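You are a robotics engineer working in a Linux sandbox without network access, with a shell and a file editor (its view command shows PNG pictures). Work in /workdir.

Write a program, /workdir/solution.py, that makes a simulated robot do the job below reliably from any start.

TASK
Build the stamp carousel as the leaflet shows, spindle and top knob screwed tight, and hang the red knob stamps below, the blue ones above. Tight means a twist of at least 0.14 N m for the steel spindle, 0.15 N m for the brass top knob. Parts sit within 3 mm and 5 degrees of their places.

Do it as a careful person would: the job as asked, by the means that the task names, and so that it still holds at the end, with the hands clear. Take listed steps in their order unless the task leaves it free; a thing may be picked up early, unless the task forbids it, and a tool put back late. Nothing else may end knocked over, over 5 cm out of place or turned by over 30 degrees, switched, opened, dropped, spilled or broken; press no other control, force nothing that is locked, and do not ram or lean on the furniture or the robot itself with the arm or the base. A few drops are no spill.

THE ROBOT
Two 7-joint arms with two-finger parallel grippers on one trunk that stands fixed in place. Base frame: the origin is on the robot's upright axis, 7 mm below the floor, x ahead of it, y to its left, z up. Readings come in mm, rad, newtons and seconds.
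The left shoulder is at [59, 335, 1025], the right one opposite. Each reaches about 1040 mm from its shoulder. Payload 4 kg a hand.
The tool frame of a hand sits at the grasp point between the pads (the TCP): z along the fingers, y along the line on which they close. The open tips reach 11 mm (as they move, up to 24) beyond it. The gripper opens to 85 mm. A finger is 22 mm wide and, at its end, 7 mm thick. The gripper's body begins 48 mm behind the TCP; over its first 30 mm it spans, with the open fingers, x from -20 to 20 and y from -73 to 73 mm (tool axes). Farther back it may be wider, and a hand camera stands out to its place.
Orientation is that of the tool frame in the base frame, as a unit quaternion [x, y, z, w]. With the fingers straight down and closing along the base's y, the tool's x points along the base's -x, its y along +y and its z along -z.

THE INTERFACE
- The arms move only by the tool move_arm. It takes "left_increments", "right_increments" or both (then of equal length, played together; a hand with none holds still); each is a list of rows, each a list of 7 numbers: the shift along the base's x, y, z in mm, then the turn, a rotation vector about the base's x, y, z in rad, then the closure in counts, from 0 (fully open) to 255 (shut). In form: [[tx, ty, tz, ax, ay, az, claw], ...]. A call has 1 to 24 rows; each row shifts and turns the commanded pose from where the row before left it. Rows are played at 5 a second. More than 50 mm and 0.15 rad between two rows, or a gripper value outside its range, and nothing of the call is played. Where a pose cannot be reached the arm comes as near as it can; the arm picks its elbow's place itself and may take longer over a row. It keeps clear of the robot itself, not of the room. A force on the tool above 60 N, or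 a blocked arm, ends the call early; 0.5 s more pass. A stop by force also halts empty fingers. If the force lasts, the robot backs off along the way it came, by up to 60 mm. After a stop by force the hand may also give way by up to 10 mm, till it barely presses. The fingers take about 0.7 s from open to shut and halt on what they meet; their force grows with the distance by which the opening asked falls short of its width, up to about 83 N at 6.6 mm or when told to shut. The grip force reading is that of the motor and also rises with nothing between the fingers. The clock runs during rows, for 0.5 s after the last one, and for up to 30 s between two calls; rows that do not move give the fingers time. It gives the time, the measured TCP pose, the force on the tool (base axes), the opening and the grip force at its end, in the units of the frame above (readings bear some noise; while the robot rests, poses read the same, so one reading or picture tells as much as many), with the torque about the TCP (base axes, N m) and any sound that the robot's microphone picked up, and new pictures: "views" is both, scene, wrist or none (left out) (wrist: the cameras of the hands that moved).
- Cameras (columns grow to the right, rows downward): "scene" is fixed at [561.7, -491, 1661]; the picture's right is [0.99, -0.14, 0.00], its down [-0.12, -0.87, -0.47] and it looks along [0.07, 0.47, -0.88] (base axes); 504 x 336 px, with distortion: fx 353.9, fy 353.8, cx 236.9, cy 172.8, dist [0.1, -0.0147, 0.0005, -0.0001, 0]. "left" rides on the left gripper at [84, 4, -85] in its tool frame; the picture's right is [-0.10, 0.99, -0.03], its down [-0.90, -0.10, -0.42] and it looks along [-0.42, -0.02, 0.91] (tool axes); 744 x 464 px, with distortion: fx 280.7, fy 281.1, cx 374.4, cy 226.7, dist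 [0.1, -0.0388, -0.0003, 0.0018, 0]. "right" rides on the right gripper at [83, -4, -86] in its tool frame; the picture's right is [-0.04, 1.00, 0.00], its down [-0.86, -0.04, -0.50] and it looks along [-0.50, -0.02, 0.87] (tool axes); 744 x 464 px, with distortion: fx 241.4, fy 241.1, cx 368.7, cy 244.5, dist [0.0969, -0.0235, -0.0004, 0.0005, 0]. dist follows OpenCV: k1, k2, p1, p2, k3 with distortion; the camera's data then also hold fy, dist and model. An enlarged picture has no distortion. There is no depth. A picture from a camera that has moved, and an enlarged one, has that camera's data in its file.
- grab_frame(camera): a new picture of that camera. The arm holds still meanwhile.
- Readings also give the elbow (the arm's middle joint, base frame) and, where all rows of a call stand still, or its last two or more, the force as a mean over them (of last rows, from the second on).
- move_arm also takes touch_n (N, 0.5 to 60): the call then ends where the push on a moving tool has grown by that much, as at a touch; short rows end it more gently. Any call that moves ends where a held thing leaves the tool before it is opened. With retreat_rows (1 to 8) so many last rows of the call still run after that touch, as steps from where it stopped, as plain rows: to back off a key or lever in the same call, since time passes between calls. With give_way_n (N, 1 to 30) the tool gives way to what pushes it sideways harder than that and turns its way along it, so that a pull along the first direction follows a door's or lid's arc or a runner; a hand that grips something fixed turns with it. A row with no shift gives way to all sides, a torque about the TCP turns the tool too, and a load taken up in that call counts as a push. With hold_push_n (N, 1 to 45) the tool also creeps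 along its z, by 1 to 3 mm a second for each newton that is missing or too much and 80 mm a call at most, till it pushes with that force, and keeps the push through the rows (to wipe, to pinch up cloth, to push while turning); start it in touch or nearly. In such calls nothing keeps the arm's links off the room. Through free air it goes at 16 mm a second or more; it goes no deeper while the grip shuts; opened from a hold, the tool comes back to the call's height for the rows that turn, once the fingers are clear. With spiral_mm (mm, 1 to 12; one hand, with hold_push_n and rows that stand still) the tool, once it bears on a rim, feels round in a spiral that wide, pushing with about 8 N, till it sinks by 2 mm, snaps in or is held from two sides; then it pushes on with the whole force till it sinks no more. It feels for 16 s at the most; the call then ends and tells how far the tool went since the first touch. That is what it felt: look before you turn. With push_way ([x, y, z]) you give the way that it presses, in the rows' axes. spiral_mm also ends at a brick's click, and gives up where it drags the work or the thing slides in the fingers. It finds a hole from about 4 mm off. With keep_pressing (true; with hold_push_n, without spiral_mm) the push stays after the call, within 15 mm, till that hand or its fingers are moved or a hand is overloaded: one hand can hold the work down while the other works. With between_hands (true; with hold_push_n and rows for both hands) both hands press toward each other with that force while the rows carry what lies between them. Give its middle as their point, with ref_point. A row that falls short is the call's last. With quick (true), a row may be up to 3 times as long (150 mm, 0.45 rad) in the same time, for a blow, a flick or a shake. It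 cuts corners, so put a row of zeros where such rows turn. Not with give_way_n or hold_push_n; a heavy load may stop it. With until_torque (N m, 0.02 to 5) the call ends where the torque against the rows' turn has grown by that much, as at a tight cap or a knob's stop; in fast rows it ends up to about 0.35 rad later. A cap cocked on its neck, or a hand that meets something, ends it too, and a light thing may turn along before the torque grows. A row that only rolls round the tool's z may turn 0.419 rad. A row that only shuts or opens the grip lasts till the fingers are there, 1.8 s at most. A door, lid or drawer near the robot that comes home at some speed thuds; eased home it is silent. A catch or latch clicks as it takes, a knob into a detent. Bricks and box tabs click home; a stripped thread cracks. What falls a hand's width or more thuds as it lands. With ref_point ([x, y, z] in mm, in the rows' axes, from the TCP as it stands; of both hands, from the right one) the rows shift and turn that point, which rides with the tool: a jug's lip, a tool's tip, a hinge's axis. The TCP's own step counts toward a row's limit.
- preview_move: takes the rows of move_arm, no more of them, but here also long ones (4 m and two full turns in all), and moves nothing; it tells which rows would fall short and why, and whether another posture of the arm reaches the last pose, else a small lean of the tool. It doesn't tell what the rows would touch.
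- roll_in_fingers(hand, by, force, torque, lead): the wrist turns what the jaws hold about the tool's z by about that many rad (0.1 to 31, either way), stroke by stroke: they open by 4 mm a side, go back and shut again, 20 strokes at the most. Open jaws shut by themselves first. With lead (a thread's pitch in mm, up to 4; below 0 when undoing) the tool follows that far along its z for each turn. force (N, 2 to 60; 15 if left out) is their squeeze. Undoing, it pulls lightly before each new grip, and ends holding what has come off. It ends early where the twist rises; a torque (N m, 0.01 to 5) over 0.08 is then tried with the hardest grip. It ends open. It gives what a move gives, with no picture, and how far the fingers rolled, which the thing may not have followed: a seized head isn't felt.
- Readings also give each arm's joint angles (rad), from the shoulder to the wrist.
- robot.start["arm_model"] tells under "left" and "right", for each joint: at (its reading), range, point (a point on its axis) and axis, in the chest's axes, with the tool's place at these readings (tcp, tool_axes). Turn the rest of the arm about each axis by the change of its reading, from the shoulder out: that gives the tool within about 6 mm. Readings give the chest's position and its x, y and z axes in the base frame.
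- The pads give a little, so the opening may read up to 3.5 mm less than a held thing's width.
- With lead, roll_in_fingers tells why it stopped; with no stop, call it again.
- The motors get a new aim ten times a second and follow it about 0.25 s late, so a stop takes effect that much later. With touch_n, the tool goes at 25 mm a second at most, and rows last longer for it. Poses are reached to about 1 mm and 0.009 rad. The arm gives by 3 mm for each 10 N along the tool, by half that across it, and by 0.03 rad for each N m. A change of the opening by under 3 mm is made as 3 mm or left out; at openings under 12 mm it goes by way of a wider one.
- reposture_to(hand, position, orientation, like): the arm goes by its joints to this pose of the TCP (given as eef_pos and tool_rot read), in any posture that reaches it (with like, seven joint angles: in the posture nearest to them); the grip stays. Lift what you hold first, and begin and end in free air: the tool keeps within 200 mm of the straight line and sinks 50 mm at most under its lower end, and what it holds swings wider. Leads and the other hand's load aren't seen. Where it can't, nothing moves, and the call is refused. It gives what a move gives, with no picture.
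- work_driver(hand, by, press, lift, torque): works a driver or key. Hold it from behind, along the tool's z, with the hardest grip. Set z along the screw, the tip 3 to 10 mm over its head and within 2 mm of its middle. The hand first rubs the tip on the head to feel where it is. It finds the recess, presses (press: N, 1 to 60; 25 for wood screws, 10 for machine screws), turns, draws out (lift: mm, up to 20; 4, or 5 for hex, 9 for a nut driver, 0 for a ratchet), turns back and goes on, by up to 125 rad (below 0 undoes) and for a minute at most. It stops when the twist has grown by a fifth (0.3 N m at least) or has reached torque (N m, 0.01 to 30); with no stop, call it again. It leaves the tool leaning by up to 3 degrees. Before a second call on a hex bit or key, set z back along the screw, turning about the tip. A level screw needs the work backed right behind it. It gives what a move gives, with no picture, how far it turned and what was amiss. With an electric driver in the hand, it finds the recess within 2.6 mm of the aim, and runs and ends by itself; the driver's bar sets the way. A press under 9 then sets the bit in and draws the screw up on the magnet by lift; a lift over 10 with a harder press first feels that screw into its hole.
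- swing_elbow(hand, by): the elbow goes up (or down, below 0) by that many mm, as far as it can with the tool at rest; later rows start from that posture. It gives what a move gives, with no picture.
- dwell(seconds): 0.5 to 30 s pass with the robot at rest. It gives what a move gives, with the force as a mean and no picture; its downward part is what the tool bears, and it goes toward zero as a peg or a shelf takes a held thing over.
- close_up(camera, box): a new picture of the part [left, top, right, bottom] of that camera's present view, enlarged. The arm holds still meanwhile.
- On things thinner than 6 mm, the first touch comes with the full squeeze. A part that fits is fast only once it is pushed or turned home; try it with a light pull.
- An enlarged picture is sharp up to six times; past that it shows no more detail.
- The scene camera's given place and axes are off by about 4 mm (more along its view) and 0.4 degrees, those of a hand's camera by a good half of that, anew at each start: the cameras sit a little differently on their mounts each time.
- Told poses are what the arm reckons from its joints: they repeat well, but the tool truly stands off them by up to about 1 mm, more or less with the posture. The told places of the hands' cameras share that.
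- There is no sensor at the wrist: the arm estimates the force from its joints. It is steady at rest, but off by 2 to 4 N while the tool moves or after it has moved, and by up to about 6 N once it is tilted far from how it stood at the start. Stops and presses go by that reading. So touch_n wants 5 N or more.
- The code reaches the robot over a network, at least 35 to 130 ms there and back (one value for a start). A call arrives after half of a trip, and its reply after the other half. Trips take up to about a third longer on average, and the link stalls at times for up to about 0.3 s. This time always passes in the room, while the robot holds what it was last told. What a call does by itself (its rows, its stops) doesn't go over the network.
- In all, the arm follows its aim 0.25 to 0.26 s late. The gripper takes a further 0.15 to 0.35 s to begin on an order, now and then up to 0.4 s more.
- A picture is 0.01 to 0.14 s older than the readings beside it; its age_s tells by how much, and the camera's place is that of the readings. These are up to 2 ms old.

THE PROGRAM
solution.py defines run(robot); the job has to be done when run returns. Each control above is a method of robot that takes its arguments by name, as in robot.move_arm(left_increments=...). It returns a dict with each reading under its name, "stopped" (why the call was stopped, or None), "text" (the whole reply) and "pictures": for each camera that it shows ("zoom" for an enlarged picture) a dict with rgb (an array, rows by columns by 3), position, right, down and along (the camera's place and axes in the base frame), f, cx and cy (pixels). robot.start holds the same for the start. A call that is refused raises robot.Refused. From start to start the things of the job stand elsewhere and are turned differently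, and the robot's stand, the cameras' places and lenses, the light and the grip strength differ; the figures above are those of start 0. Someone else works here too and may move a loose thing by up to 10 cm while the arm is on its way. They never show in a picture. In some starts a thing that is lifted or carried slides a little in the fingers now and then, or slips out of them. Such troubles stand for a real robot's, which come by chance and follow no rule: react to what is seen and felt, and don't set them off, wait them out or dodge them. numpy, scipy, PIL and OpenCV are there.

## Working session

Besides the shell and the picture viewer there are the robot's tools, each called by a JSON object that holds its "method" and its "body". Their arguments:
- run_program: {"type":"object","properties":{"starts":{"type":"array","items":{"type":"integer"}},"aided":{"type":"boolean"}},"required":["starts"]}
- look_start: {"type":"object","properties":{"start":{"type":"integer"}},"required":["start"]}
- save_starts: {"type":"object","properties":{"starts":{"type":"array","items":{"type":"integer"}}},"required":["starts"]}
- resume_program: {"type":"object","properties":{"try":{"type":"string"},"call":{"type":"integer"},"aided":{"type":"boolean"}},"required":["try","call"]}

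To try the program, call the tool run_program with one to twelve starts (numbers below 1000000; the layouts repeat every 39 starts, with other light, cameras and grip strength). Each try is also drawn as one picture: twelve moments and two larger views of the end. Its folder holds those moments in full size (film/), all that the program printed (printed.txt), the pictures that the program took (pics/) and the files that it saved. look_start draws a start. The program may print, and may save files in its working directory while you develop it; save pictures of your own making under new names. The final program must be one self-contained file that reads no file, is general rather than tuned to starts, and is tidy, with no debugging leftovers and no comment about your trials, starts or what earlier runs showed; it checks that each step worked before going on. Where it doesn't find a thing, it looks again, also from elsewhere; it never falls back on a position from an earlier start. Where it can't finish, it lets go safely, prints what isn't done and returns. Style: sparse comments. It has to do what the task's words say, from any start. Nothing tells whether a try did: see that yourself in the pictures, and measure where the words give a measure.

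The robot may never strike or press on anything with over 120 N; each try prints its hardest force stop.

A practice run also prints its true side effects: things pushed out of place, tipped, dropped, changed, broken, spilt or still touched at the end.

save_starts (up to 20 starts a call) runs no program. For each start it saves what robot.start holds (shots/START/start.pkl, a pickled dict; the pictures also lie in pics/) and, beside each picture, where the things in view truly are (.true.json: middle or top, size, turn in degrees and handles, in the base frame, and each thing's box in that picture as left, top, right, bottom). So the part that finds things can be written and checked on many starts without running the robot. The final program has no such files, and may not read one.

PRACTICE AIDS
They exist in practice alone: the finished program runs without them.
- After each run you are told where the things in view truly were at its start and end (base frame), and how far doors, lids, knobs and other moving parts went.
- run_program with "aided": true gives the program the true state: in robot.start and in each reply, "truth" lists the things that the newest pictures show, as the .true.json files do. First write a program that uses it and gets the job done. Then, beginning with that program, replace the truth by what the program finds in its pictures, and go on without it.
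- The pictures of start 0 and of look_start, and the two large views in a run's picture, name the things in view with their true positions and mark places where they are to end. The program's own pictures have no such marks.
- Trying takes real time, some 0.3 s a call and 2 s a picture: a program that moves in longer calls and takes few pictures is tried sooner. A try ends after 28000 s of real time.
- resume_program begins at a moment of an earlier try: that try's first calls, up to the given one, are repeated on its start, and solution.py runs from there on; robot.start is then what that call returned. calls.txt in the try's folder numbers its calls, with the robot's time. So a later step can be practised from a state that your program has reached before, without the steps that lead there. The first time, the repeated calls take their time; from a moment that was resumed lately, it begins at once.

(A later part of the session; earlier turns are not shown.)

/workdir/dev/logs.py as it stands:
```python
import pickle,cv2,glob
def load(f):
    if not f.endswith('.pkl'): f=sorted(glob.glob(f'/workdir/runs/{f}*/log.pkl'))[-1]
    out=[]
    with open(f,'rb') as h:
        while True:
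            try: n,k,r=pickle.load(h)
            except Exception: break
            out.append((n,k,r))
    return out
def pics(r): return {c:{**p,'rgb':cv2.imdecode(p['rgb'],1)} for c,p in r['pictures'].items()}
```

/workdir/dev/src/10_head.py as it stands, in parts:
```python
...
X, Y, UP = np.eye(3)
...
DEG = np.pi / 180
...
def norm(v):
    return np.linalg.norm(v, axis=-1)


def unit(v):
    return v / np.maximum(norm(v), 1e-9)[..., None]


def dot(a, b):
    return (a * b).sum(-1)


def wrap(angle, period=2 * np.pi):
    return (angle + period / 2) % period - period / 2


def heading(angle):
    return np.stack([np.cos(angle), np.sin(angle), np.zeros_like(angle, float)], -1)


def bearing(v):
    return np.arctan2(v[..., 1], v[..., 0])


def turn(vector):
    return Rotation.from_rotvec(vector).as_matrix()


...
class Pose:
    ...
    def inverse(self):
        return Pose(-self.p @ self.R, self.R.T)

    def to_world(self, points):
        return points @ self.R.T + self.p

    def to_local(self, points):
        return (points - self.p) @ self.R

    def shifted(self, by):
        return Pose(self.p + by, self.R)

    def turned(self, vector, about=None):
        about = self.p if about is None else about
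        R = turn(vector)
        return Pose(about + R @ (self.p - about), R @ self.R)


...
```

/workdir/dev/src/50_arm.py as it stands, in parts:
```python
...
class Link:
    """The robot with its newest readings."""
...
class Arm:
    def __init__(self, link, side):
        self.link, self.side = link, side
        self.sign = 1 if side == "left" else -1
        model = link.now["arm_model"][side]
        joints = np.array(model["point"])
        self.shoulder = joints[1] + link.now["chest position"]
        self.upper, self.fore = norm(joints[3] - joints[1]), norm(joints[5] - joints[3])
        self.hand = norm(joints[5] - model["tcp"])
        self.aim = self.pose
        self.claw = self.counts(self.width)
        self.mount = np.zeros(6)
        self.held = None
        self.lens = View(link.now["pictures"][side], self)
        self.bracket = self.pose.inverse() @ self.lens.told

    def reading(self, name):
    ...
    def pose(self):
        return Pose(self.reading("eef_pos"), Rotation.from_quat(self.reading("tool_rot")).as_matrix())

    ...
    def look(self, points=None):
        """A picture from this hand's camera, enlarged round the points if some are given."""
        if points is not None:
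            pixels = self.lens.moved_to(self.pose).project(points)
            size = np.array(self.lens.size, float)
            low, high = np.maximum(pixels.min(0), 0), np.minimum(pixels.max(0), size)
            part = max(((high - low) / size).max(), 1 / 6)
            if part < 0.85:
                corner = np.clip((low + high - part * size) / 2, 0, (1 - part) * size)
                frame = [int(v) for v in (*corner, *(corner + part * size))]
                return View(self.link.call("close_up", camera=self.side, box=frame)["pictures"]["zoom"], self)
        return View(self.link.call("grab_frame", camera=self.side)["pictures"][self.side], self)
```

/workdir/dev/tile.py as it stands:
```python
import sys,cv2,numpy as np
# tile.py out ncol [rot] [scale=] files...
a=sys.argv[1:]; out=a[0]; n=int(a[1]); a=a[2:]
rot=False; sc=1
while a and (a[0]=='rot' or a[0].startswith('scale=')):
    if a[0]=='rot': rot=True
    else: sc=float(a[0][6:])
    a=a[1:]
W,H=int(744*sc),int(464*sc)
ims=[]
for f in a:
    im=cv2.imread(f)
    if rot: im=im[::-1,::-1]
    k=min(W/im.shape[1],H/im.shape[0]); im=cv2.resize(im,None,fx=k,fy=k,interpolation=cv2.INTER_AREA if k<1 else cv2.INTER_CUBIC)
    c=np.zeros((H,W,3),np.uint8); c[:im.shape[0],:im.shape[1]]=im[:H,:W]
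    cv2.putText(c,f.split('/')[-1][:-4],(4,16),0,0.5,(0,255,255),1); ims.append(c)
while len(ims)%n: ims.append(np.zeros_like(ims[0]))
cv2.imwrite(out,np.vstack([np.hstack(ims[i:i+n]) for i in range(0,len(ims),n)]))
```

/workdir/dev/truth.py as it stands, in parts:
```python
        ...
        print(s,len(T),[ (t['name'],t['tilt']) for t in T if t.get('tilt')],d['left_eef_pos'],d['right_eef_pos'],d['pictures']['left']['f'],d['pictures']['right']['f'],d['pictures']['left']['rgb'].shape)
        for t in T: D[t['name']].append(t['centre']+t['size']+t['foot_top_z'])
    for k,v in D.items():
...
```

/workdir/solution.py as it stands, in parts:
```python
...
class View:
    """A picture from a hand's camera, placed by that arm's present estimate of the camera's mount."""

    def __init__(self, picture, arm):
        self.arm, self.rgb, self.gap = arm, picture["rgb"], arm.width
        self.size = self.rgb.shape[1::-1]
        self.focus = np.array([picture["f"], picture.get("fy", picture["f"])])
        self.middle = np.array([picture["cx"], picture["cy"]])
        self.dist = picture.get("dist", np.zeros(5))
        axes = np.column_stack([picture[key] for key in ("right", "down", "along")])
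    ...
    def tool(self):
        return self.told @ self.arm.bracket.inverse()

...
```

{"method": "run_program", "body": {"starts": [12,14,17,19,24,39], "aided": true}}

```text
start 12: the program ran to its end; ended at 44 s after 30 calls; force stops 0; side effects: none; picture: runs/009_start12/film.png
truly, at the start (base frame, mm): iron carousel foot middle [432.0, 133.0, 773.0], turned 3.0 degrees; brass spacer tube middle [605.0, 180.0, 780.0], turned -79.0 degrees; large slotted wheel middle [615.0, 272.0, 767.0], turned 19.0 degrees; red knob stamp middle [561.0, 140.0, 785.0], turned 70.0 degrees; red knob stamp middle [669.0, -260.0, 785.0], turned -19.0 degrees; red knob stamp middle [593.0, -186.0, 785.0], turned 168.0 degrees; red knob stamp middle [724.0, -217.0, 778.0], turned 113.0 degrees; red knob stamp middle [647.0, -64.0, 785.0], turned -109.0 degrees; black spacer tube middle [629.0, 58.0, 785.0], turned 106.0 degrees; small slotted wheel middle [450.0, 302.0, 767.0], turned 97.0 degrees; blue knob stamp middle [682.0, 115.0, 785.0], turned 3.0 degrees; blue knob stamp middle [639.0, -107.0, 785.0], turned -3.0 degrees; blue knob stamp middle [494.0, -343.0, 761.0], turned -1.0 degrees; blue knob stamp middle [530.0, -155.0, 785.0], turned -46.0 degrees; steel spindle middle [664.0, 162.0, 844.0], turned 74.0 degrees; brass top knob middle [384.0, 16.0, 761.0], turned -123.0 degrees
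truly, at the end (base frame, mm): iron carousel foot middle [432.0, 133.0, 773.0], turned 3.0 degrees; brass spacer tube middle [605.0, 180.0, 780.0], turned -79.0 degrees; large slotted wheel middle [615.0, 272.0, 767.0], turned 19.0 degrees; red knob stamp middle [561.0, 140.0, 785.0], turned 70.0 degrees; red knob stamp middle [669.0, -260.0, 785.0], turned -19.0 degrees; red knob stamp middle [593.0, -186.0, 785.0], turned 168.0 degrees; red knob stamp middle [724.0, -217.0, 778.0], turned 113.0 degrees; red knob stamp middle [647.0, -64.0, 785.0], turned -109.0 degrees; black spacer tube middle [629.0, 58.0, 785.0], turned 106.0 degrees; small slotted wheel middle [450.0, 302.0, 767.0], turned 97.0 degrees; blue knob stamp middle [682.0, 115.0, 785.0], turned 3.0 degrees; blue knob stamp middle [639.0, -107.0, 785.0], turned -3.0 degrees; blue knob stamp middle [494.0, -343.0, 761.0], turned -1.0 degrees; blue knob stamp middle [530.0, -155.0, 785.0], turned -46.0 degrees; steel spindle middle [664.0, 162.0, 844.0], turned 74.0 degrees; brass top knob middle [384.0, 16.0, 761.0], turned -123.0 degrees

start 14: the program ran to its end; ended at 43 s after 30 calls; force stops 0; side effects: none; picture: runs/009_start14/film.png
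truly, at the start (base frame, mm): iron carousel foot middle [423.0, -81.0, 773.0], turned -97.0 degrees; brass spacer tube middle [434.0, -209.0, 781.0], turned -156.0 degrees; large slotted wheel middle [550.0, 254.0, 768.0], turned 76.0 degrees; red knob stamp middle [378.0, -356.0, 786.0], turned 46.0 degrees; red knob stamp middle [243.0, 15.0, 778.0], turned 176.0 degrees; red knob stamp middle [445.0, -431.0, 778.0], turned 16.0 degrees; red knob stamp middle [311.0, -31.0, 786.0], turned -106.0 degrees; red knob stamp middle [379.0, -235.0, 786.0], turned -74.0 degrees; black spacer tube middle [594.0, -26.0, 763.0], turned 89.0 degrees; small slotted wheel middle [305.0, 260.0, 768.0], turned -59.0 degrees; blue knob stamp middle [514.0, -123.0, 786.0], turned 14.0 degrees; blue knob stamp middle [325.0, -291.0, 786.0], turned 139.0 degrees; blue knob stamp middle [554.0, -58.0, 786.0], turned -150.0 degrees; blue knob stamp middle [310.0, -351.0, 786.0], turned -74.0 degrees; steel spindle middle [516.0, 25.0, 846.0], turned 91.0 degrees; brass top knob middle [239.0, -89.0, 761.0], turned 44.0 degrees
truly, at the end (base frame, mm): iron carousel foot middle [423.0, -81.0, 773.0], turned -97.0 degrees; brass spacer tube middle [434.0, -209.0, 781.0], turned -156.0 degrees; large slotted wheel middle [550.0, 254.0, 768.0], turned 76.0 degrees; red knob stamp middle [378.0, -356.0, 786.0], turned 46.0 degrees; red knob stamp middle [243.0, 15.0, 778.0], turned 176.0 degrees; red knob stamp middle [445.0, -431.0, 778.0], turned 16.0 degrees; red knob stamp middle [311.0, -31.0, 786.0], turned -106.0 degrees; red knob stamp middle [379.0, -235.0, 786.0], turned -74.0 degrees; black spacer tube middle [594.0, -26.0, 763.0], turned 89.0 degrees; small slotted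 wheel middle [305.0, 260.0, 768.0], turned -59.0 degrees; blue knob stamp middle [514.0, -123.0, 786.0], turned 14.0 degrees; blue knob stamp middle [325.0, -291.0, 786.0], turned 139.0 degrees; blue knob stamp middle [554.0, -58.0, 786.0], turned -150.0 degrees; blue knob stamp middle [310.0, -351.0, 786.0], turned -74.0 degrees; steel spindle middle [516.0, 25.0, 846.0], turned 91.0 degrees; brass top knob middle [239.0, -89.0, 761.0], turned 44.0 degrees

start 17: the program ran to its end; ended at 44 s after 30 calls; force stops 0; side effects: none; picture: runs/009_start17/film.png
truly, at the start (base frame, mm): iron carousel foot middle [551.0, 13.0, 756.0], turned -93.0 degrees; brass spacer tube middle [621.0, 143.0, 764.0], turned 40.0 degrees; large slotted wheel middle [526.0, 257.0, 750.0], turned 38.0 degrees; red knob stamp middle [440.0, -350.0, 770.0], turned -147.0 degrees; red knob stamp middle [694.0, -257.0, 766.0], turned 89.0 degrees; red knob stamp middle [647.0, -74.0, 770.0], turned 107.0 degrees; red knob stamp middle [590.0, -331.0, 770.0], turned 115.0 degrees; red knob stamp middle [375.0, -308.0, 770.0], turned -112.0 degrees; black spacer tube middle [408.0, 35.0, 769.0], turned -141.0 degrees; small slotted wheel middle [327.0, 249.0, 750.0], turned 74.0 degrees; blue knob stamp middle [349.0, -11.0, 770.0], turned 109.0 degrees; blue knob stamp middle [394.0, -92.0, 770.0], turned 8.0 degrees; blue knob stamp middle [443.0, -27.0, 770.0], turned -91.0 degrees; blue knob stamp middle [582.0, -85.0, 770.0], turned 85.0 degrees; steel spindle middle [597.0, 98.0, 832.0], turned -28.0 degrees; brass top knob middle [342.0, -187.0, 743.0], turned -81.0 degrees
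truly, at the end (base frame, mm): iron carousel foot middle [551.0, 13.0, 756.0], turned -93.0 degrees; brass spacer tube middle [621.0, 143.0, 764.0], turned 40.0 degrees; large slotted wheel middle [526.0, 257.0, 750.0], turned 38.0 degrees; red knob stamp middle [440.0, -350.0, 770.0], turned -147.0 degrees; red knob stamp middle [694.0, -257.0, 766.0], turned 89.0 degrees; red knob stamp middle [647.0, -74.0, 770.0], turned 107.0 degrees; red knob stamp middle [590.0, -331.0, 770.0], turned 115.0 degrees; red knob stamp middle [375.0, -308.0, 770.0], turned -112.0 degrees; black spacer tube middle [408.0, 35.0, 769.0], turned -141.0 degrees; small slotted wheel middle [327.0, 249.0, 750.0], turned 74.0 degrees; blue knob stamp middle [349.0, -11.0, 770.0], turned 109.0 degrees; blue knob stamp middle [394.0, -92.0, 770.0], turned 8.0 degrees; blue knob stamp middle [443.0, -27.0, 770.0], turned -91.0 degrees; blue knob stamp middle [582.0, -85.0, 770.0], turned 85.0 degrees; steel spindle middle [597.0, 98.0, 832.0], turned -28.0 degrees; brass top knob middle [342.0, -187.0, 743.0], turned -81.0 degrees

start 19: the program ran to its end; ended at 44 s after 30 calls; force stops 0; side effects: none; picture: runs/009_start19/film.png
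truly, at the start (base frame, mm): iron carousel foot middle [465.0, -11.0, 761.0], turned 112.0 degrees; brass spacer tube middle [317.0, -93.0, 761.0], turned -145.0 degrees; large slotted wheel middle [559.0, 397.0, 753.0], turned -141.0 degrees; red knob stamp middle [352.0, 67.0, 774.0], turned 69.0 degrees; red knob stamp middle [305.0, 114.0, 770.0], turned 137.0 degrees; red knob stamp middle [492.0, -180.0, 774.0], turned -110.0 degrees; red knob stamp middle [576.0, -253.0, 774.0], turned -44.0 degrees; red knob stamp middle [595.0, 16.0, 774.0], turned -114.0 degrees; black spacer tube middle [327.0, 386.0, 766.0], turned 130.0 degrees; small slotted wheel middle [369.0, 291.0, 755.0], turned -82.0 degrees; blue knob stamp middle [419.0, 207.0, 774.0], turned 114.0 degrees; blue knob stamp middle [642.0, -272.0, 774.0], turned -174.0 degrees; blue knob stamp middle [318.0, -183.0, 766.0], turned -111.0 degrees; blue knob stamp middle [429.0, -383.0, 749.0], turned 177.0 degrees; steel spindle middle [562.0, 173.0, 835.0], turned -75.0 degrees; brass top knob middle [313.0, -2.0, 748.0], turned 4.0 degrees
truly, at the end (base frame, mm): iron carousel foot middle [465.0, -11.0, 761.0], turned 112.0 degrees; brass spacer tube middle [317.0, -93.0, 761.0], turned -145.0 degrees; large slotted wheel middle [559.0, 397.0, 753.0], turned -141.0 degrees; red knob stamp middle [352.0, 67.0, 774.0], turned 69.0 degrees; red knob stamp middle [305.0, 114.0, 770.0], turned 137.0 degrees; red knob stamp middle [492.0, -180.0, 774.0], turned -110.0 degrees; red knob stamp middle [576.0, -253.0, 774.0], turned -44.0 degrees; red knob stamp middle [595.0, 16.0, 774.0], turned -114.0 degrees; black spacer tube middle [327.0, 386.0, 766.0], turned 130.0 degrees; small slotted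 wheel middle [369.0, 291.0, 755.0], turned -82.0 degrees; blue knob stamp middle [419.0, 207.0, 774.0], turned 114.0 degrees; blue knob stamp middle [642.0, -272.0, 774.0], turned -174.0 degrees; blue knob stamp middle [318.0, -183.0, 766.0], turned -111.0 degrees; blue knob stamp middle [429.0, -383.0, 749.0], turned 177.0 degrees; steel spindle middle [562.0, 173.0, 835.0], turned -75.0 degrees; brass top knob middle [313.0, -2.0, 748.0], turned 4.0 degrees

start 24: the program ran to its end; ended at 44 s after 30 calls; force stops 0; side effects: none; picture: runs/009_start24/film.png
truly, at the start (base frame, mm): iron carousel foot middle [550.0, 38.0, 759.0], turned -96.0 degrees; brass spacer tube middle [401.0, 153.0, 767.0], turned 109.0 degrees; large slotted wheel middle [546.0, 311.0, 754.0], turned 83.0 degrees; red knob stamp middle [406.0, -260.0, 772.0], turned 132.0 degrees; red knob stamp middle [400.0, 80.0, 772.0], turned -112.0 degrees; red knob stamp middle [558.0, -175.0, 772.0], turned -20.0 degrees; red knob stamp middle [422.0, -31.0, 772.0], turned -38.0 degrees; red knob stamp middle [455.0, -269.0, 772.0], turned -6.0 degrees; black spacer tube middle [515.0, 116.0, 771.0], turned 81.0 degrees; small slotted wheel middle [353.0, 271.0, 754.0], turned -153.0 degrees; blue knob stamp middle [352.0, -264.0, 772.0], turned 145.0 degrees; blue knob stamp middle [370.0, -207.0, 772.0], turned -103.0 degrees; blue knob stamp middle [578.0, -230.0, 772.0], turned 116.0 degrees; blue knob stamp middle [464.0, -371.0, 747.0], turned -6.0 degrees; steel spindle middle [570.0, 147.0, 831.0], turned 179.0 degrees; brass top knob middle [483.0, 203.0, 755.0], turned 172.0 degrees
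truly, at the end (base frame, mm): iron carousel foot middle [550.0, 38.0, 759.0], turned -96.0 degrees; brass spacer tube middle [401.0, 153.0, 767.0], turned 109.0 degrees; large slotted wheel middle [546.0, 311.0, 754.0], turned 83.0 degrees; red knob stamp middle [406.0, -260.0, 772.0], turned 132.0 degrees; red knob stamp middle [400.0, 80.0, 772.0], turned -112.0 degrees; red knob stamp middle [558.0, -175.0, 772.0], turned -20.0 degrees; red knob stamp middle [422.0, -31.0, 772.0], turned -38.0 degrees; red knob stamp middle [455.0, -269.0, 772.0], turned -6.0 degrees; black spacer tube middle [515.0, 116.0, 771.0], turned 81.0 degrees; small slotted wheel middle [353.0, 271.0, 754.0], turned -153.0 degrees; blue knob stamp middle [352.0, -264.0, 772.0], turned 145.0 degrees; blue knob stamp middle [370.0, -207.0, 772.0], turned -103.0 degrees; blue knob stamp middle [578.0, -230.0, 772.0], turned 116.0 degrees; blue knob stamp middle [464.0, -371.0, 747.0], turned -6.0 degrees; steel spindle middle [570.0, 147.0, 831.0], turned 179.0 degrees; brass top knob middle [483.0, 203.0, 755.0], turned 172.0 degrees

start 39: the program ran to its end; ended at 45 s after 30 calls; force stops 0; side effects: none; picture: runs/009_start39/film.png
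truly, at the start (base frame, mm): iron carousel foot middle [639.0, 5.0, 771.0], turned 92.0 degrees; brass spacer tube middle [524.0, -112.0, 778.0], turned -167.0 degrees; large slotted wheel middle [694.0, 303.0, 765.0], turned -49.0 degrees; red knob stamp middle [474.0, 142.0, 783.0], turned -109.0 degrees; red knob stamp middle [688.0, -123.0, 783.0], turned -168.0 degrees; red knob stamp middle [783.0, -277.0, 779.0], turned 163.0 degrees; red knob stamp middle [724.0, -190.0, 783.0], turned -144.0 degrees; red knob stamp middle [669.0, -176.0, 783.0], turned 22.0 degrees; black spacer tube middle [791.0, 55.0, 775.0], turned 89.0 degrees; small slotted wheel middle [454.0, 313.0, 765.0], turned 116.0 degrees; blue knob stamp middle [755.0, -72.0, 783.0], turned 117.0 degrees; blue knob stamp middle [500.0, -67.0, 783.0], turned -105.0 degrees; blue knob stamp middle [662.0, -304.0, 776.0], turned 13.0 degrees; blue knob stamp middle [766.0, 142.0, 783.0], turned -145.0 degrees; steel spindle middle [688.0, 167.0, 842.0], turned 166.0 degrees; brass top knob middle [508.0, 40.0, 766.0], turned 169.0 degrees
truly, at the end (base frame, mm): iron carousel foot middle [639.0, 5.0, 771.0], turned 92.0 degrees; brass spacer tube middle [524.0, -112.0, 778.0], turned -167.0 degrees; large slotted wheel middle [694.0, 303.0, 765.0], turned -49.0 degrees; red knob stamp middle [474.0, 142.0, 783.0], turned -109.0 degrees; red knob stamp middle [688.0, -123.0, 783.0], turned -168.0 degrees; red knob stamp middle [783.0, -277.0, 779.0], turned 163.0 degrees; red knob stamp middle [724.0, -190.0, 783.0], turned -144.0 degrees; red knob stamp middle [669.0, -176.0, 783.0], turned 22.0 degrees; black spacer tube middle [791.0, 55.0, 775.0], turned 89.0 degrees; small slotted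 wheel middle [454.0, 313.0, 765.0], turned 116.0 degrees; blue knob stamp middle [755.0, -72.0, 783.0], turned 117.0 degrees; blue knob stamp middle [500.0, -67.0, 783.0], turned -105.0 degrees; blue knob stamp middle [662.0, -304.0, 776.0], turned 13.0 degrees; blue knob stamp middle [766.0, 142.0, 783.0], turned -145.0 degrees; steel spindle middle [688.0, 167.0, 842.0], turned 166.0 degrees; brass top knob middle [508.0, 40.0, 766.0], turned 169.0 degrees
```

```bash
cd /workdir && python3 dev/tile.py my/sv.png 3 scale=0.85 $(ls runs/009_start17/pics/*.png | tail -8) runs/009_start14/pics/$(ls runs/009_start14/pics/ | grep right.png | sed -n 3p)
```

```text
(no output)
```

View /workdir/my/sv.png

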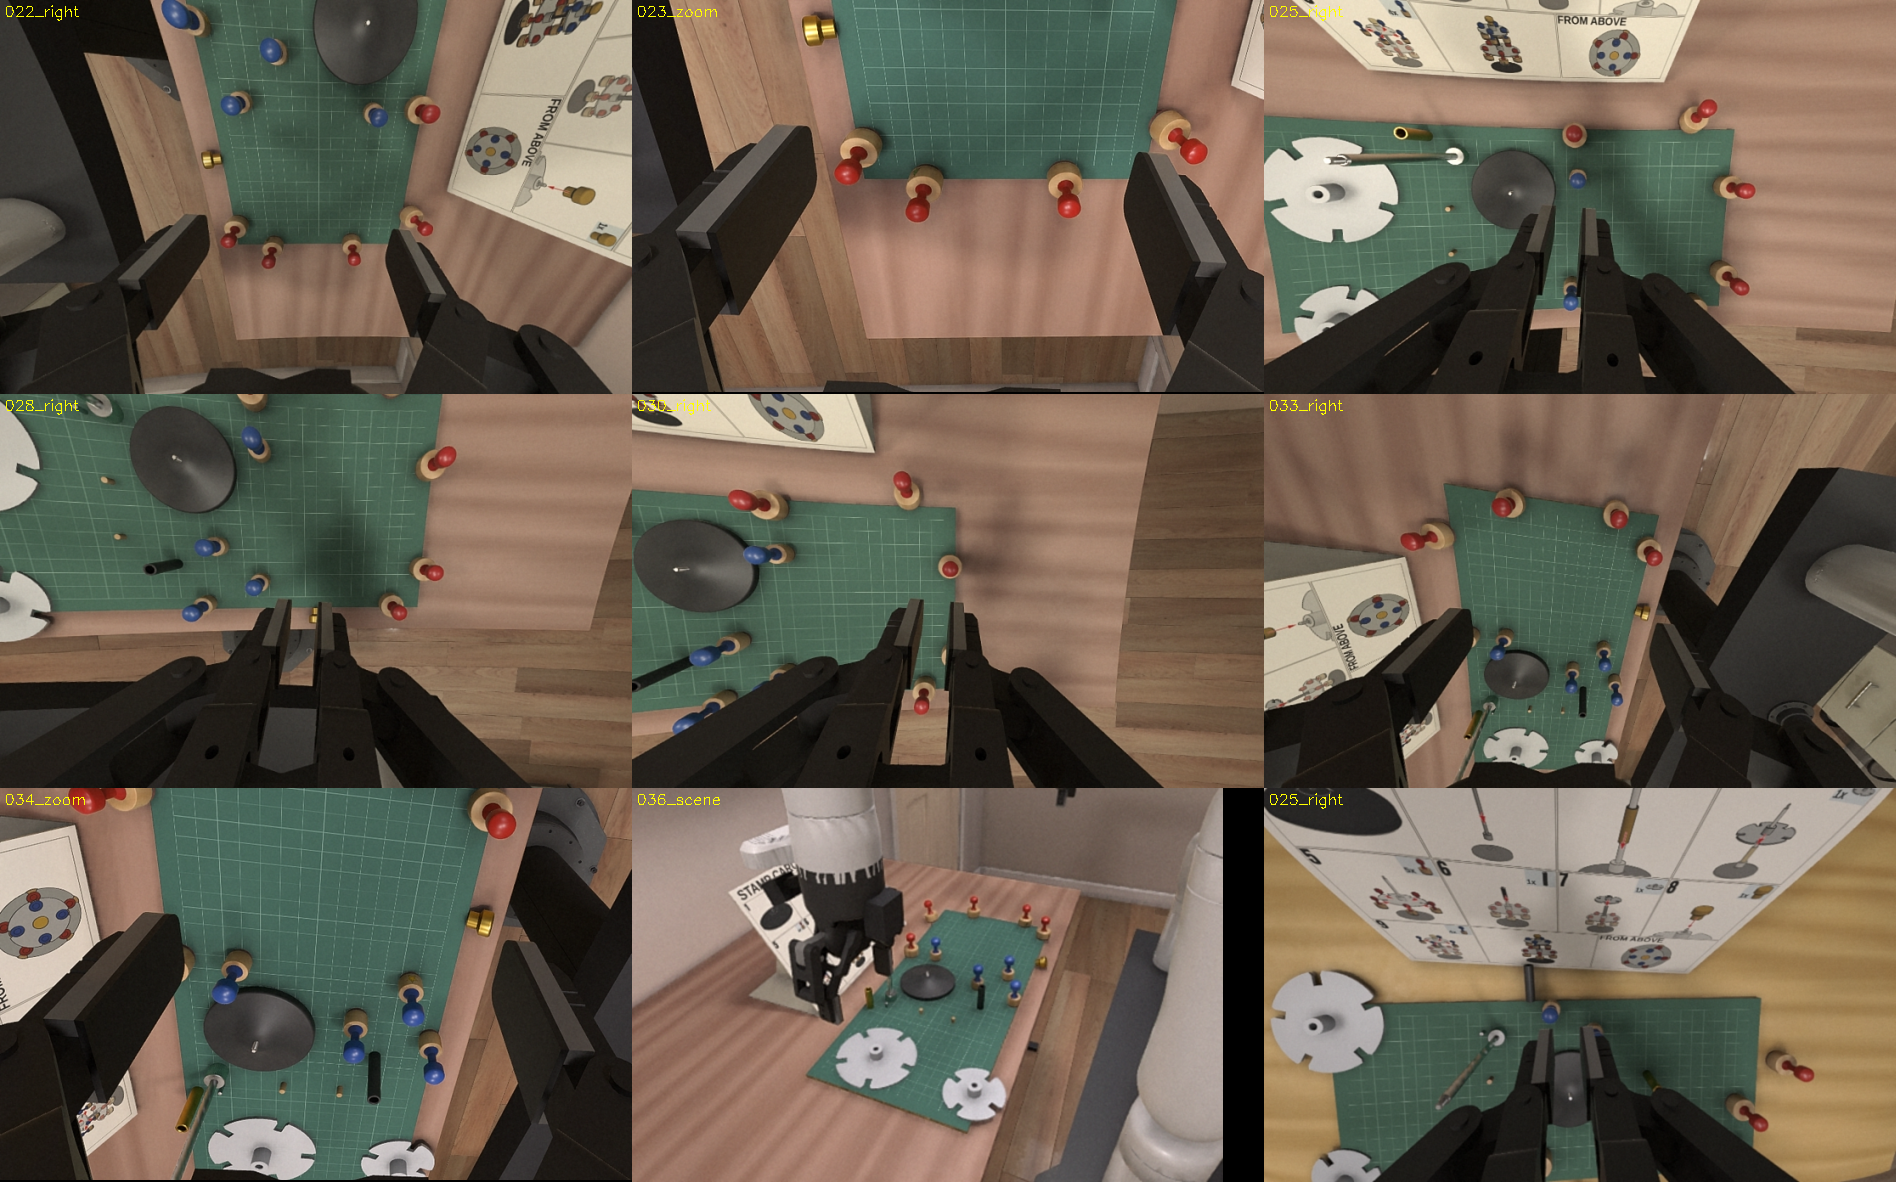

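```bash
cd /workdir && cat > dev/src/15_shapes.py <<'E'
# ---------------------------------------------------------------- shapes

def stations(length, spacing):
    count = max(int(length / spacing), 1)
    return (np.arange(count) + 0.5) / count


class Shape:
    """A turned part at nominal size: its profile of (radius, height) from the bottom up.

    creases: the corners of the profile that show even away from the silhouette.
    grip: height of the band by which it is held, how far the finger tips reach below that, squeeze.
    """

    def __init__(self, name, profile, creases, grip=None, hue=None, slots=0, place=0.0):
        self.name, self.grip, self.hue, self.slots, self.place = name, grip, hue, slots, place
        self.profile = profile = np.array(profile, float)
        self.radius, self.height = profile.max(0)
        steps = np.diff(profile, axis=0)
        normals = unit(steps)[:, ::-1] * [1, -1]
        self.flanks = np.array([[*(start + t * step), *normal]
                                for start, step, normal in zip(profile, steps, normals)
                                if normal[0] > 0.3 and start[0] < 30
                                for t in stations(norm(step), 2.5)])
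        self.cores = np.array([[min(a[0], b[0]) - 0.4, a[1] + 0.05, b[1] - 0.05]
                               for a, b in zip(profile, profile[1:])
                               if b[1] > a[1] and not (slots and a[0] > 30)])
        edges = []
        for i, (r, z) in enumerate(profile[1:-1], 1):
            for out in heading(2 * np.pi * stations(np.clip(2 * np.pi * r, 30, 300), 2.5)):
                if not self.in_slot(r * out):
                    faces = [a * out + b * UP for a, b in normals[i - 1:i + 1]]
                    edges.append([r * out + z * UP, np.cross(UP, out), *faces, UP * (i in creases)])
        self.edges = np.array(edges + list(self.slot_edges()))

    def slot_side(self):
        end = self.place - 5.7
        return np.array([(end, 0), (end, 5.8), (self.radius - 5.5, 5.8), (self.radius - 0.6, 9.2)])

    def slot_edges(self):
        side = self.slot_side()
        for k, flip in itertools.product(range(self.slots), (1, -1)):
            angle = 2 * np.pi * k / self.slots
            axes = np.array([heading(angle), flip * heading(angle + np.pi / 2)])
            for a, step in zip(side, np.diff(side, axis=0)):
                wall = unit(step)[::-1] * [1, -1] @ axes
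                for t in stations(norm(step), 1.8):
                    yield [(a + t * step) @ axes + PLATE * UP, unit(step) @ axes, wall, UP, UP]
                    yield [(a + t * step) @ axes, unit(step) @ axes, wall, -UP, 0 * UP]

    def in_slot(self, points):
        if not self.slots:
            return False
        angle, r = wrap(bearing(points), 2 * np.pi / self.slots), norm(points[..., :2])
        return abs(r * np.sin(angle)) < np.interp(r * np.cos(angle), *self.slot_side()[1:].T, left=0)

    def outline(self, eye):
        """Points and tangents of the lines that show from the eye."""
        points, tangents, below, above, crease = np.moveaxis(self.edges, 1, 0)
        first, second = dot(below, eye - points) > 0, dot(above, eye - points) > 0
        shown = (first != second) | (first & (crease[:, 2] > 0))
        points, tangents = [points[shown]], [tangents[shown]]
        r, z, out, up = self.flanks.T
        cosine = (r - up / out * (eye[2] - z)) / max(norm(eye[:2]), 1e-6)
        grazed = abs(cosine) < 1
        r, z, out, up = self.flanks[grazed].T[:, :, None]
        for side in (1, -1):
            way = heading(bearing(eye) + side * np.arccos(cosine[grazed]))
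            points.append(r * way + z * UP)
            tangents.append(out * UP - up * way)
        return np.vstack(points), np.vstack(tangents)

    def hides(self, points, eye):
        ray = eye - points
        rise = np.where(abs(ray[:, 2:]) < 1e-6, 1e-6, ray[:, 2:])
        r, low, high = self.cores.T
        enter, leave = np.sort([(low - points[:, 2:]) / rise, (high - points[:, 2:]) / rise], 0).clip(0, 1)
        nearest = -dot(points[:, :2], ray[:, :2]) / (dot(ray[:, :2], ray[:, :2]) + 1e-9)
        t = np.clip(nearest[:, None], enter, leave)
        passing = np.hypot(points[:, :1] + t * ray[:, :1], points[:, 1:2] + t * ray[:, 1:2])
        hidden = ((leave > enter) & (passing < r)).any(1)
        if self.slots:
            t = (PLATE - 0.1 - points[:, 2:]) / rise
            crossing = points + t * ray
            hidden |= (t[:, 0] > 0) & (norm(crossing[:, :2]) < self.radius - 0.3) & ~self.in_slot(crossing)
        return hidden


def tube(name, length):
    return Shape(name, [(5.3, 0), (8.05, 0), (8.05, length), (5.3, length), (5.3, length - 4)], {2},
                 (length - 7, 7, 3.5))


def wheel(name, radius, slots, place):
    return Shape(name, [(5.3, 0), (radius, 0), (radius, PLATE), (13, PLATE), (13, 24), (5.8, 24), (5.8, 20)],
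                 {2, 3, 4}, (18, 6.5, 5.0), slots=slots, place=place)


def stamp(name, radius, hue):
    return Shape(name, [(0, 0), (radius - 1.3, 0), (radius - 1.3, 4.5), (radius, 4.5), (radius, 22.7),
                        (radius - 1.3, 24), (8.8, 24), (4.9, 29.7), (4.9, HEAD), (11.5, HEAD + 0.2),
                        (11.5, 58.7), (5.9, 63), (0, 63)], {6}, (54, 4, 3.5), hue)


PLATE, HEAD = 6.0, 46.0
FOOT = Shape("foot", [(0, 0), (66, 0), (66, 9), (16, 24), (3, 24), (3, 36), (0, 36)], {})
SPINDLE = Shape("spindle", [(0, 0), (13, 0), (13, 18), (5, 18), (5, 179.5), (2.9, 181), (2.9, 191), (0, 191)],
                {2}, (162, 14, 3.5))
BRASS_TUBE, BLACK_TUBE = tube("brass tube", 52), tube("black tube", 62)
LARGE_WHEEL, SMALL_WHEEL = wheel("large wheel", 78, 5, 62), wheel("small wheel", 55.3, 4, 41)
RED_STAMP, BLUE_STAMP = stamp("red stamp", 19, 0), stamp("blue stamp", 14, 2)
KNOB = Shape("knob", [(0, 0), (8.9, 0), (8.9, 10.8), (14, 13.7), (12.9, 24.6), (11.6, 26), (0, 26)], {5},
             (19, 8, 3.5))


class Part:
    def __init__(self, shape, pose, scale):
        self.shape, self.pose, self.scale = shape, pose, scale
        self.quality = 0.0

    def at(self, height):
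        return self.pose.p + self.scale * height * self.pose.axis

    @property
    def middle(self):
        return self.at(self.shape.height / 2)

    @property
    def top(self):
        return self.at(self.shape.height)

    def placed(self, pose):
        return Part(self.shape, pose, self.scale)

    def skin(self):
        return self.pose.to_world(self.scale * self.shape.edges[:, 0])

    def hides(self, points, eye):
        return self.shape.hides(self.pose.to_local(points) / self.scale, self.pose.to_local(eye) / self.scale)

    def outline(self, eye):
        """Points of the outline seen from the eye, and the directions across it."""
        local = self.pose.to_local(eye) / self.scale
        points, tangents = self.shape.outline(local)
        across = np.cross(unit(points - local), tangents)
        keep = (norm(across) > 0.15) & ~self.shape.hides(points, local)
        return self.pose.to_world(self.scale * points[keep]), unit(across[keep]) @ self.pose.R.T


def finger_tip(gap):
    return np.sqrt(57.15 ** 2 - (gap / 2 - 4.9) ** 2) - 32.6


def hand_boxes(gap, camera):
    """Corners of boxes that fill one half of the hand (y over 0), in the tool frame; the pad comes first."""
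    h, tip = gap / 2, finger_tip(gap)
    x, y, z = camera.p - 11 * camera.axis
    boxes = [(-11, 11, h, h + 7.5, tip - 37.5, tip), (-8, 8, h, h + 14.5, tip - 39, tip - 6.5),
             (-14, 14, h + 1, h + 30, tip - 60, tip - 36), (-20, 20, 0, 45, -97, -48),
             (-38, 38, 0, 38, -160, -97), (-47, 47, 0, 47, -340, -160), (-53, -30, 0, 16, -120, -83),
             (x - 15, x + 15, 0, abs(y) + 13, z - 15, z + 15), (37, 75, 0, 12, -125, -112),
             (35, 75, 0, 46, -165, -135)]
    for t in (0, 0.25, 0.5, 0.75):
        inner, outer, low = (1 - t) * np.array([h, h + 34, tip - 38]) + t * np.array([8, 74, -55])
        boxes.append((-19.5, 19.5, min(inner, 0.75 * inner + 2), outer + 6, -95, low))
    boxes = np.array(boxes, float)
    return boxes[:, ::2], boxes[:, 1::2]


def behind_hand(points, camera, gap):
    low, high = hand_boxes(gap, camera)
    fingers = [0, 1, 2, 3, -4, -3, -2, -1]
    low, high = low[fingers] - 1, high[fingers] + 1
    hidden = False
    for mirror in ([1, 1, 1], [1, -1, 1]):
        eye = camera.p * mirror
        ray = (points * mirror - eye + 1e-9)[..., None, :]
        a, b = (low - eye) / ray, (high - eye) / ray
        enter, leave = np.minimum(a, b).max(-1), np.maximum(a, b).min(-1)
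        hidden = hidden | ((enter < leave) & (enter < 1) & (enter > 0)).any(-1)
    return hidden


E
cat > dev/src/20_view.py <<'E'
# ---------------------------------------------------------------- pictures

class View:
    """A picture from a hand's camera, placed by that arm's present estimate of the camera's mount."""

    def __init__(self, picture, arm):
        self.arm, self.rgb, self.gap = arm, picture["rgb"], arm.width
        self.size = self.rgb.shape[1::-1]
        self.focus = np.array([picture["f"], picture.get("fy", picture["f"])])
        self.middle = np.array([picture["cx"], picture["cy"]])
        self.dist = picture.get("dist", np.zeros(5))
        self.told = camera_pose(picture)
        self.tool = Pose(self.told.p - arm.pose.R @ arm.bracket.p, arm.pose.R)
        self.remount()

    def remount(self):
        shift, twist = self.arm.mount.reshape(2, 3) @ self.tool.R.T
        self.pose = self.told.turned(twist).shifted(shift)

    def moved_to(self, tool):
        view = copy.copy(self)
        view.tool, view.told, view.gap = tool, tool @ self.arm.bracket, self.arm.width
        view.remount()
        return view

    def project(self, points):
        x, y, z = np.moveaxis(self.pose.to_local(points), -1, 0)
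        x, y = x / np.maximum(z, 1.0), y / np.maximum(z, 1.0)
        k1, k2, p1, p2 = self.dist[:4]
        r2 = np.minimum(x * x + y * y, 3.2)
        gain = 1 + (k1 + k2 * r2) * r2 + 2 * np.clip(p1 * y + p2 * x, -0.01, 0.01)
        return np.stack([x * gain + p2 * r2, y * gain + p1 * r2], -1) * self.focus + self.middle

    def frames(self, points, margin=3):
        pixels = self.project(points)
        return ((pixels > margin) & (pixels < np.subtract(self.size, margin + 1))).all(-1)

    def shows(self, points, margin=3):
        return self.frames(points, margin) & ~behind_hand(self.tool.to_local(points), self.arm.bracket, self.gap)

    @functools.cached_property
    def tones(self):
        return cv2.GaussianBlur(np.sqrt(self.rgb.astype(np.float32) + 12), (0, 0), 0.7)


def camera_pose(picture):
    axes = np.column_stack([picture[key] for key in ("right", "down", "along")])
    return Pose(picture["position"], Rotation.from_matrix(axes).as_matrix())


def sample(image, pixels):
    pixels = pixels.astype(np.float32)
    return cv2.remap(image, pixels[..., 0], pixels[..., 1], cv2.INTER_LINEAR, borderMode=cv2.BORDER_REPLICATE)


E
python3 - <<'E'
f='/workdir/dev/src/50_arm.py'
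s=open(f).read()
s=s.replace('''        self.lens = View(link.now["pictures"][side], self)
        self.bracket = self.pose.inverse() @ self.lens.told
''','''        self.bracket = self.pose.inverse() @ camera_pose(link.now["pictures"][side])
        self.lens = View(link.now["pictures"][side], self)
''')
open(f,'w').write(s)
E
cat > dev/off.py <<'E'
# offline harness
import glob,sys,os,time
sys.path.insert(0,'/workdir/dev')
for _f in sorted(glob.glob('/workdir/dev/src/*.py')): exec(compile(open(_f).read(),_f,'exec'))
from logs import load,pics
np.set_printoptions(precision=2,suppress=True,linewidth=170)
class _R:
    Refused=Exception
def replay(name):
    """-> link, arms, [(index, view)], truth"""
    L=load(name); r=_R(); r.start={**L[0][2],'pictures':pics(L[0][2])}
    link=Link(r); arms={s:Arm(link,s) for s in('left','right')}; views=[]; T={}
    for i,(n,k,rep) in enumerate(L):
        link.now.update(rep)
        for t in rep.get('truth',[]): T[(t['name'],tuple(np.round(np.array(t['centre'])/6)))]=t
        if n in('grab_frame','close_up') and k['camera']!='scene':
            v=View(list(pics(rep).values())[0],arms[k['camera']]); v.zoom=n=='close_up'; v.i=i; views.append(v)
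    out=[]
    for t in T.values():
        if not any(o['name']==t['name'] and norm(np.subtract(o['centre'],t['centre']))<4 for o in out): out.append(t)
    return link,arms,views,out
def draw(view,parts,k=1,others=None,crop=False):
    im=cv2.resize((255*(view.rgb[:,:,::-1]/255.)**.75).astype(np.uint8),None,fx=k,fy=k,interpolation=cv2.INTER_CUBIC); A=[]
    for p in parts:
        if isinstance(p,np.ndarray): P=p; ok=np.ones(len(P),bool)
        else:
            P,N=p.outline(view.pose.p); ok=view.shows(P)
            for o in (others or parts):
                if o is not p and isinstance(o,Part): ok&=~o.hides(P,view.pose.p)
        U=(view.project(P[ok])+.5)*k-.5; A+=list(U)
        for u in U: cv2.circle(im,(int(u[0]*8),int(u[1]*8)),7,(255,0,255),-1,cv2.LINE_AA,3)
    if crop and A:
        A=np.array(A); c=((A.min(0)+A.max(0))/2); r=int((A.max(0)-A.min(0)).max()/2+15)
        im=cv2.resize(cv2.getRectSubPix(im,(2*r,2*r),tuple(map(float,c))),(crop,crop),interpolation=cv2.INTER_AREA)
    elif crop: return None
    return im
def sheet(ims,n,f):
    ims=[i for i in ims if i is not None]
    H=max(i.shape[0] for i in ims);W=max(i.shape[1] for i in ims)
    ims=[cv2.copyMakeBorder(i,0,H-i.shape[0],0,W-i.shape[1],0) for i in ims]
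    while len(ims)%n: ims.append(ims[0]*0)
    cv2.imwrite('/workdir/my/'+f,np.vstack([np.hstack(ims[i:i+n]) for i in range(0,len(ims),n)]))
SH={'iron carousel foot':FOOT,'brass spacer tube':BRASS_TUBE,'large slotted wheel':LARGE_WHEEL,'red knob stamp':RED_STAMP,'black spacer tube':BLACK_TUBE,'small slotted wheel':SMALL_WHEEL,'blue knob stamp':BLUE_STAMP,'steel spindle':SPINDLE,'brass top knob':KNOB}
E
cat > /tmp/t.py <<'E'
exec(open('/workdir/dev/off.py').read())
link,arms,V,T=replay('009_start17')
s=[t['size'][2] for t in T if 'spindle' in t['name']][0]/191
parts=[Part(SH[t['name']],Pose([*t['centre'][:2],t['foot_top_z'][0]],turn(UP*t['yaw']*DEG)),s) for t in T if t['name'] in SH]
ims=[]
for v in [V[2],V[8],V[9],V[6]]:
    im=draw(v,parts)
    u,w=np.meshgrid(np.arange(0,744),np.arange(0,v.size[1])); d=np.stack([(u-v.middle[0])/v.focus[0],(w-v.middle[1])/v.focus[1]],-1)
    d0=d.copy()
    for _ in range(8): r2=(d*d).sum(-1,keepdims=True); d=d0/(1+v.dist[0]*r2+v.dist[1]*r2*r2)
    P=v.pose.to_world(np.concatenate([d,np.ones_like(d[...,:1])],-1)*400)
    m=behind_hand(v.tool.to_local(P),v.arm.bracket,v.gap)
    cv2.drawContours(im,cv2.findContours(m.astype(np.uint8),cv2.RETR_LIST,1)[0],-1,(0,255,255),1)
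    ims.append(im)
sheet(ims,2,'a.png')
E
python3 /tmp/t.py
```

```text
(no output)
```

View /workdir/my/a.png

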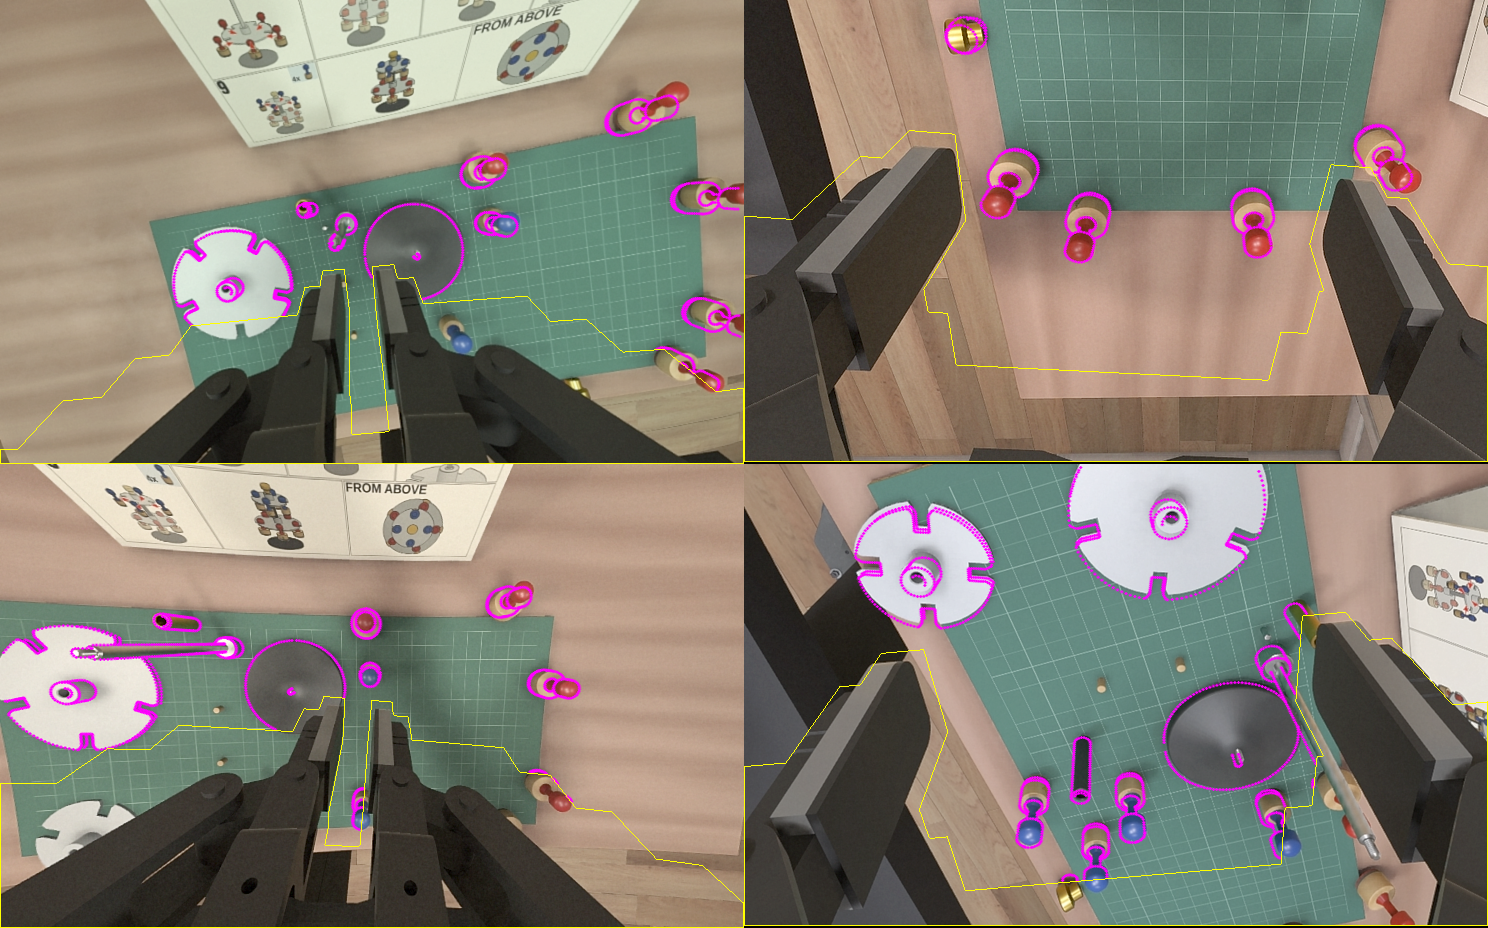

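```bash
cd /workdir && python3 - <<'E'
f='/workdir/dev/src/15_shapes.py'
s=open(f).read()
i=s.index('def hand_boxes'); 
s=s[:i]+'''def hand_boxes(gap, camera):
    """Corners of boxes that fill one half of the hand (y over 0), in the tool frame, from the pad back."""
    h, tip = gap / 2, finger_tip(gap)
    x, y, z = camera.p - 11 * camera.axis
    boxes = [(-11, 11, h, h + 7.5, tip - 37.5, tip), (-8, 8, h, h + 14.5, tip - 39, tip - 6.5),
             (-14, 14, h + 1, h + 22, tip - 60, tip - 37)]
    for half, a, b in ((19.5, (h + 8, tip - 44.5), (13, -77)), (14, (h + 26, tip - 51), (56 + h / 6, -64 - h / 2))):
        for ends in itertools.pairwise(np.linspace(a, b, 4)):
            boxes.append((-half, half, *np.ravel([np.min(ends, 0) - 6, np.max(ends, 0) + 6], "F")))
    boxes += [(-20, 20, 0, 30, -97, -50), (-20, 20, 0, 62, -97, -62), (-38, 38, 0, 38, -160, -97),
              (-47, 47, 0, 47, -340, -160), (-53, -30, 0, 16, -120, -83), (37, 75, 0, 12, -125, -112),
              (x - 15, x + 15, 0, abs(y) + 13, z - 15, z + 15), (35, 75, 0, 46, -165, -135)]
    boxes = np.array(boxes, float)
    return boxes[:, ::2], boxes[:, 1::2]


def behind_hand(points, camera, gap):
    low, high = hand_boxes(gap, camera)
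    low, high = low[:10] - 0.8, high[:10] + 0.8
    hidden = False
    for mirror in ([1, 1, 1], [1, -1, 1]):
        eye = camera.p * mirror
        ray = (points * mirror - eye + 1e-9)[..., None, :]
        a, b = (low - eye) / ray, (high - eye) / ray
        enter, leave = np.minimum(a, b).max(-1), np.maximum(a, b).min(-1)
        hidden = hidden | ((enter < leave) & (enter < 1) & (enter > 0)).any(-1)
    return hidden


class Pads:
    """The straight outer edges of a hand's open pads, by which its camera is placed."""
    scale = np.inf

    def __init__(self, view):
        self.pose, self.gap = view.tool, view.gap

    def outline(self, eye):
        h, tip = self.gap / 2, finger_tip(self.gap)
        lines = [((-11, h, tip - 6), (-11, h, tip - 35)), ((-6, h, tip), (5, h, tip)),
                 ((11, h + 7.5, tip - 5), (11, h + 7.5, tip - 11))]
        points = np.vstack([np.linspace(a, b, 12) * [1, side, 1] for a, b in lines for side in (1, -1)])
        tangents = np.repeat([UP, X, UP], 24, 0) @ self.pose.R.T
        points = self.pose.to_world(points)
        return points, unit(np.cross(points - eye, tangents))


'''
open(f,'w').write(s)
f='/workdir/dev/src/20_view.py'
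s=open(f).read()
s=s.replace('''        return self.frames(points, margin) & ~behind_hand(self.tool.to_local(points), self.arm.bracket, self.gap)
''','''        camera = Pose(self.tool.to_local(self.pose.p), self.arm.bracket.R)
        return self.frames(points, margin) & ~behind_hand(self.tool.to_local(points), camera, self.gap)
''')
open(f,'w').write(s)
E
python3 --version
cat > /tmp/t2.py <<'E'
exec(open('/workdir/dev/off.py').read())
ims=[]
for n in (17,12,24):
  link,arms,V,T=replay(f'009_start{n}')
  for v in [V[1],V[8]]:
    for side in (1,-1):
        h=v.gap/2;k=7
        xs=np.arange(-20*k,20*k)/k; zs=np.arange(-35*k,20*k)/k
        P=np.stack(np.broadcast_arrays(xs[None],side*h,zs[:,None]),-1)
        im=sample(v.rgb[:,:,::-1].copy(),v.project(v.tool.to_world(P))); im=(255*(im/255.)**.6).astype(np.uint8)
        t=finger_tip(v.gap)
        cv2.rectangle(im,(9*k,int((t-37.5+35)*k)),(31*k,int((t+35)*k)),(0,255,255),1)
        ims.append(im)
sheet(ims,6,'b.png')
E
python3 /tmp/t2.py
```

```text
Python 3.13.15
```

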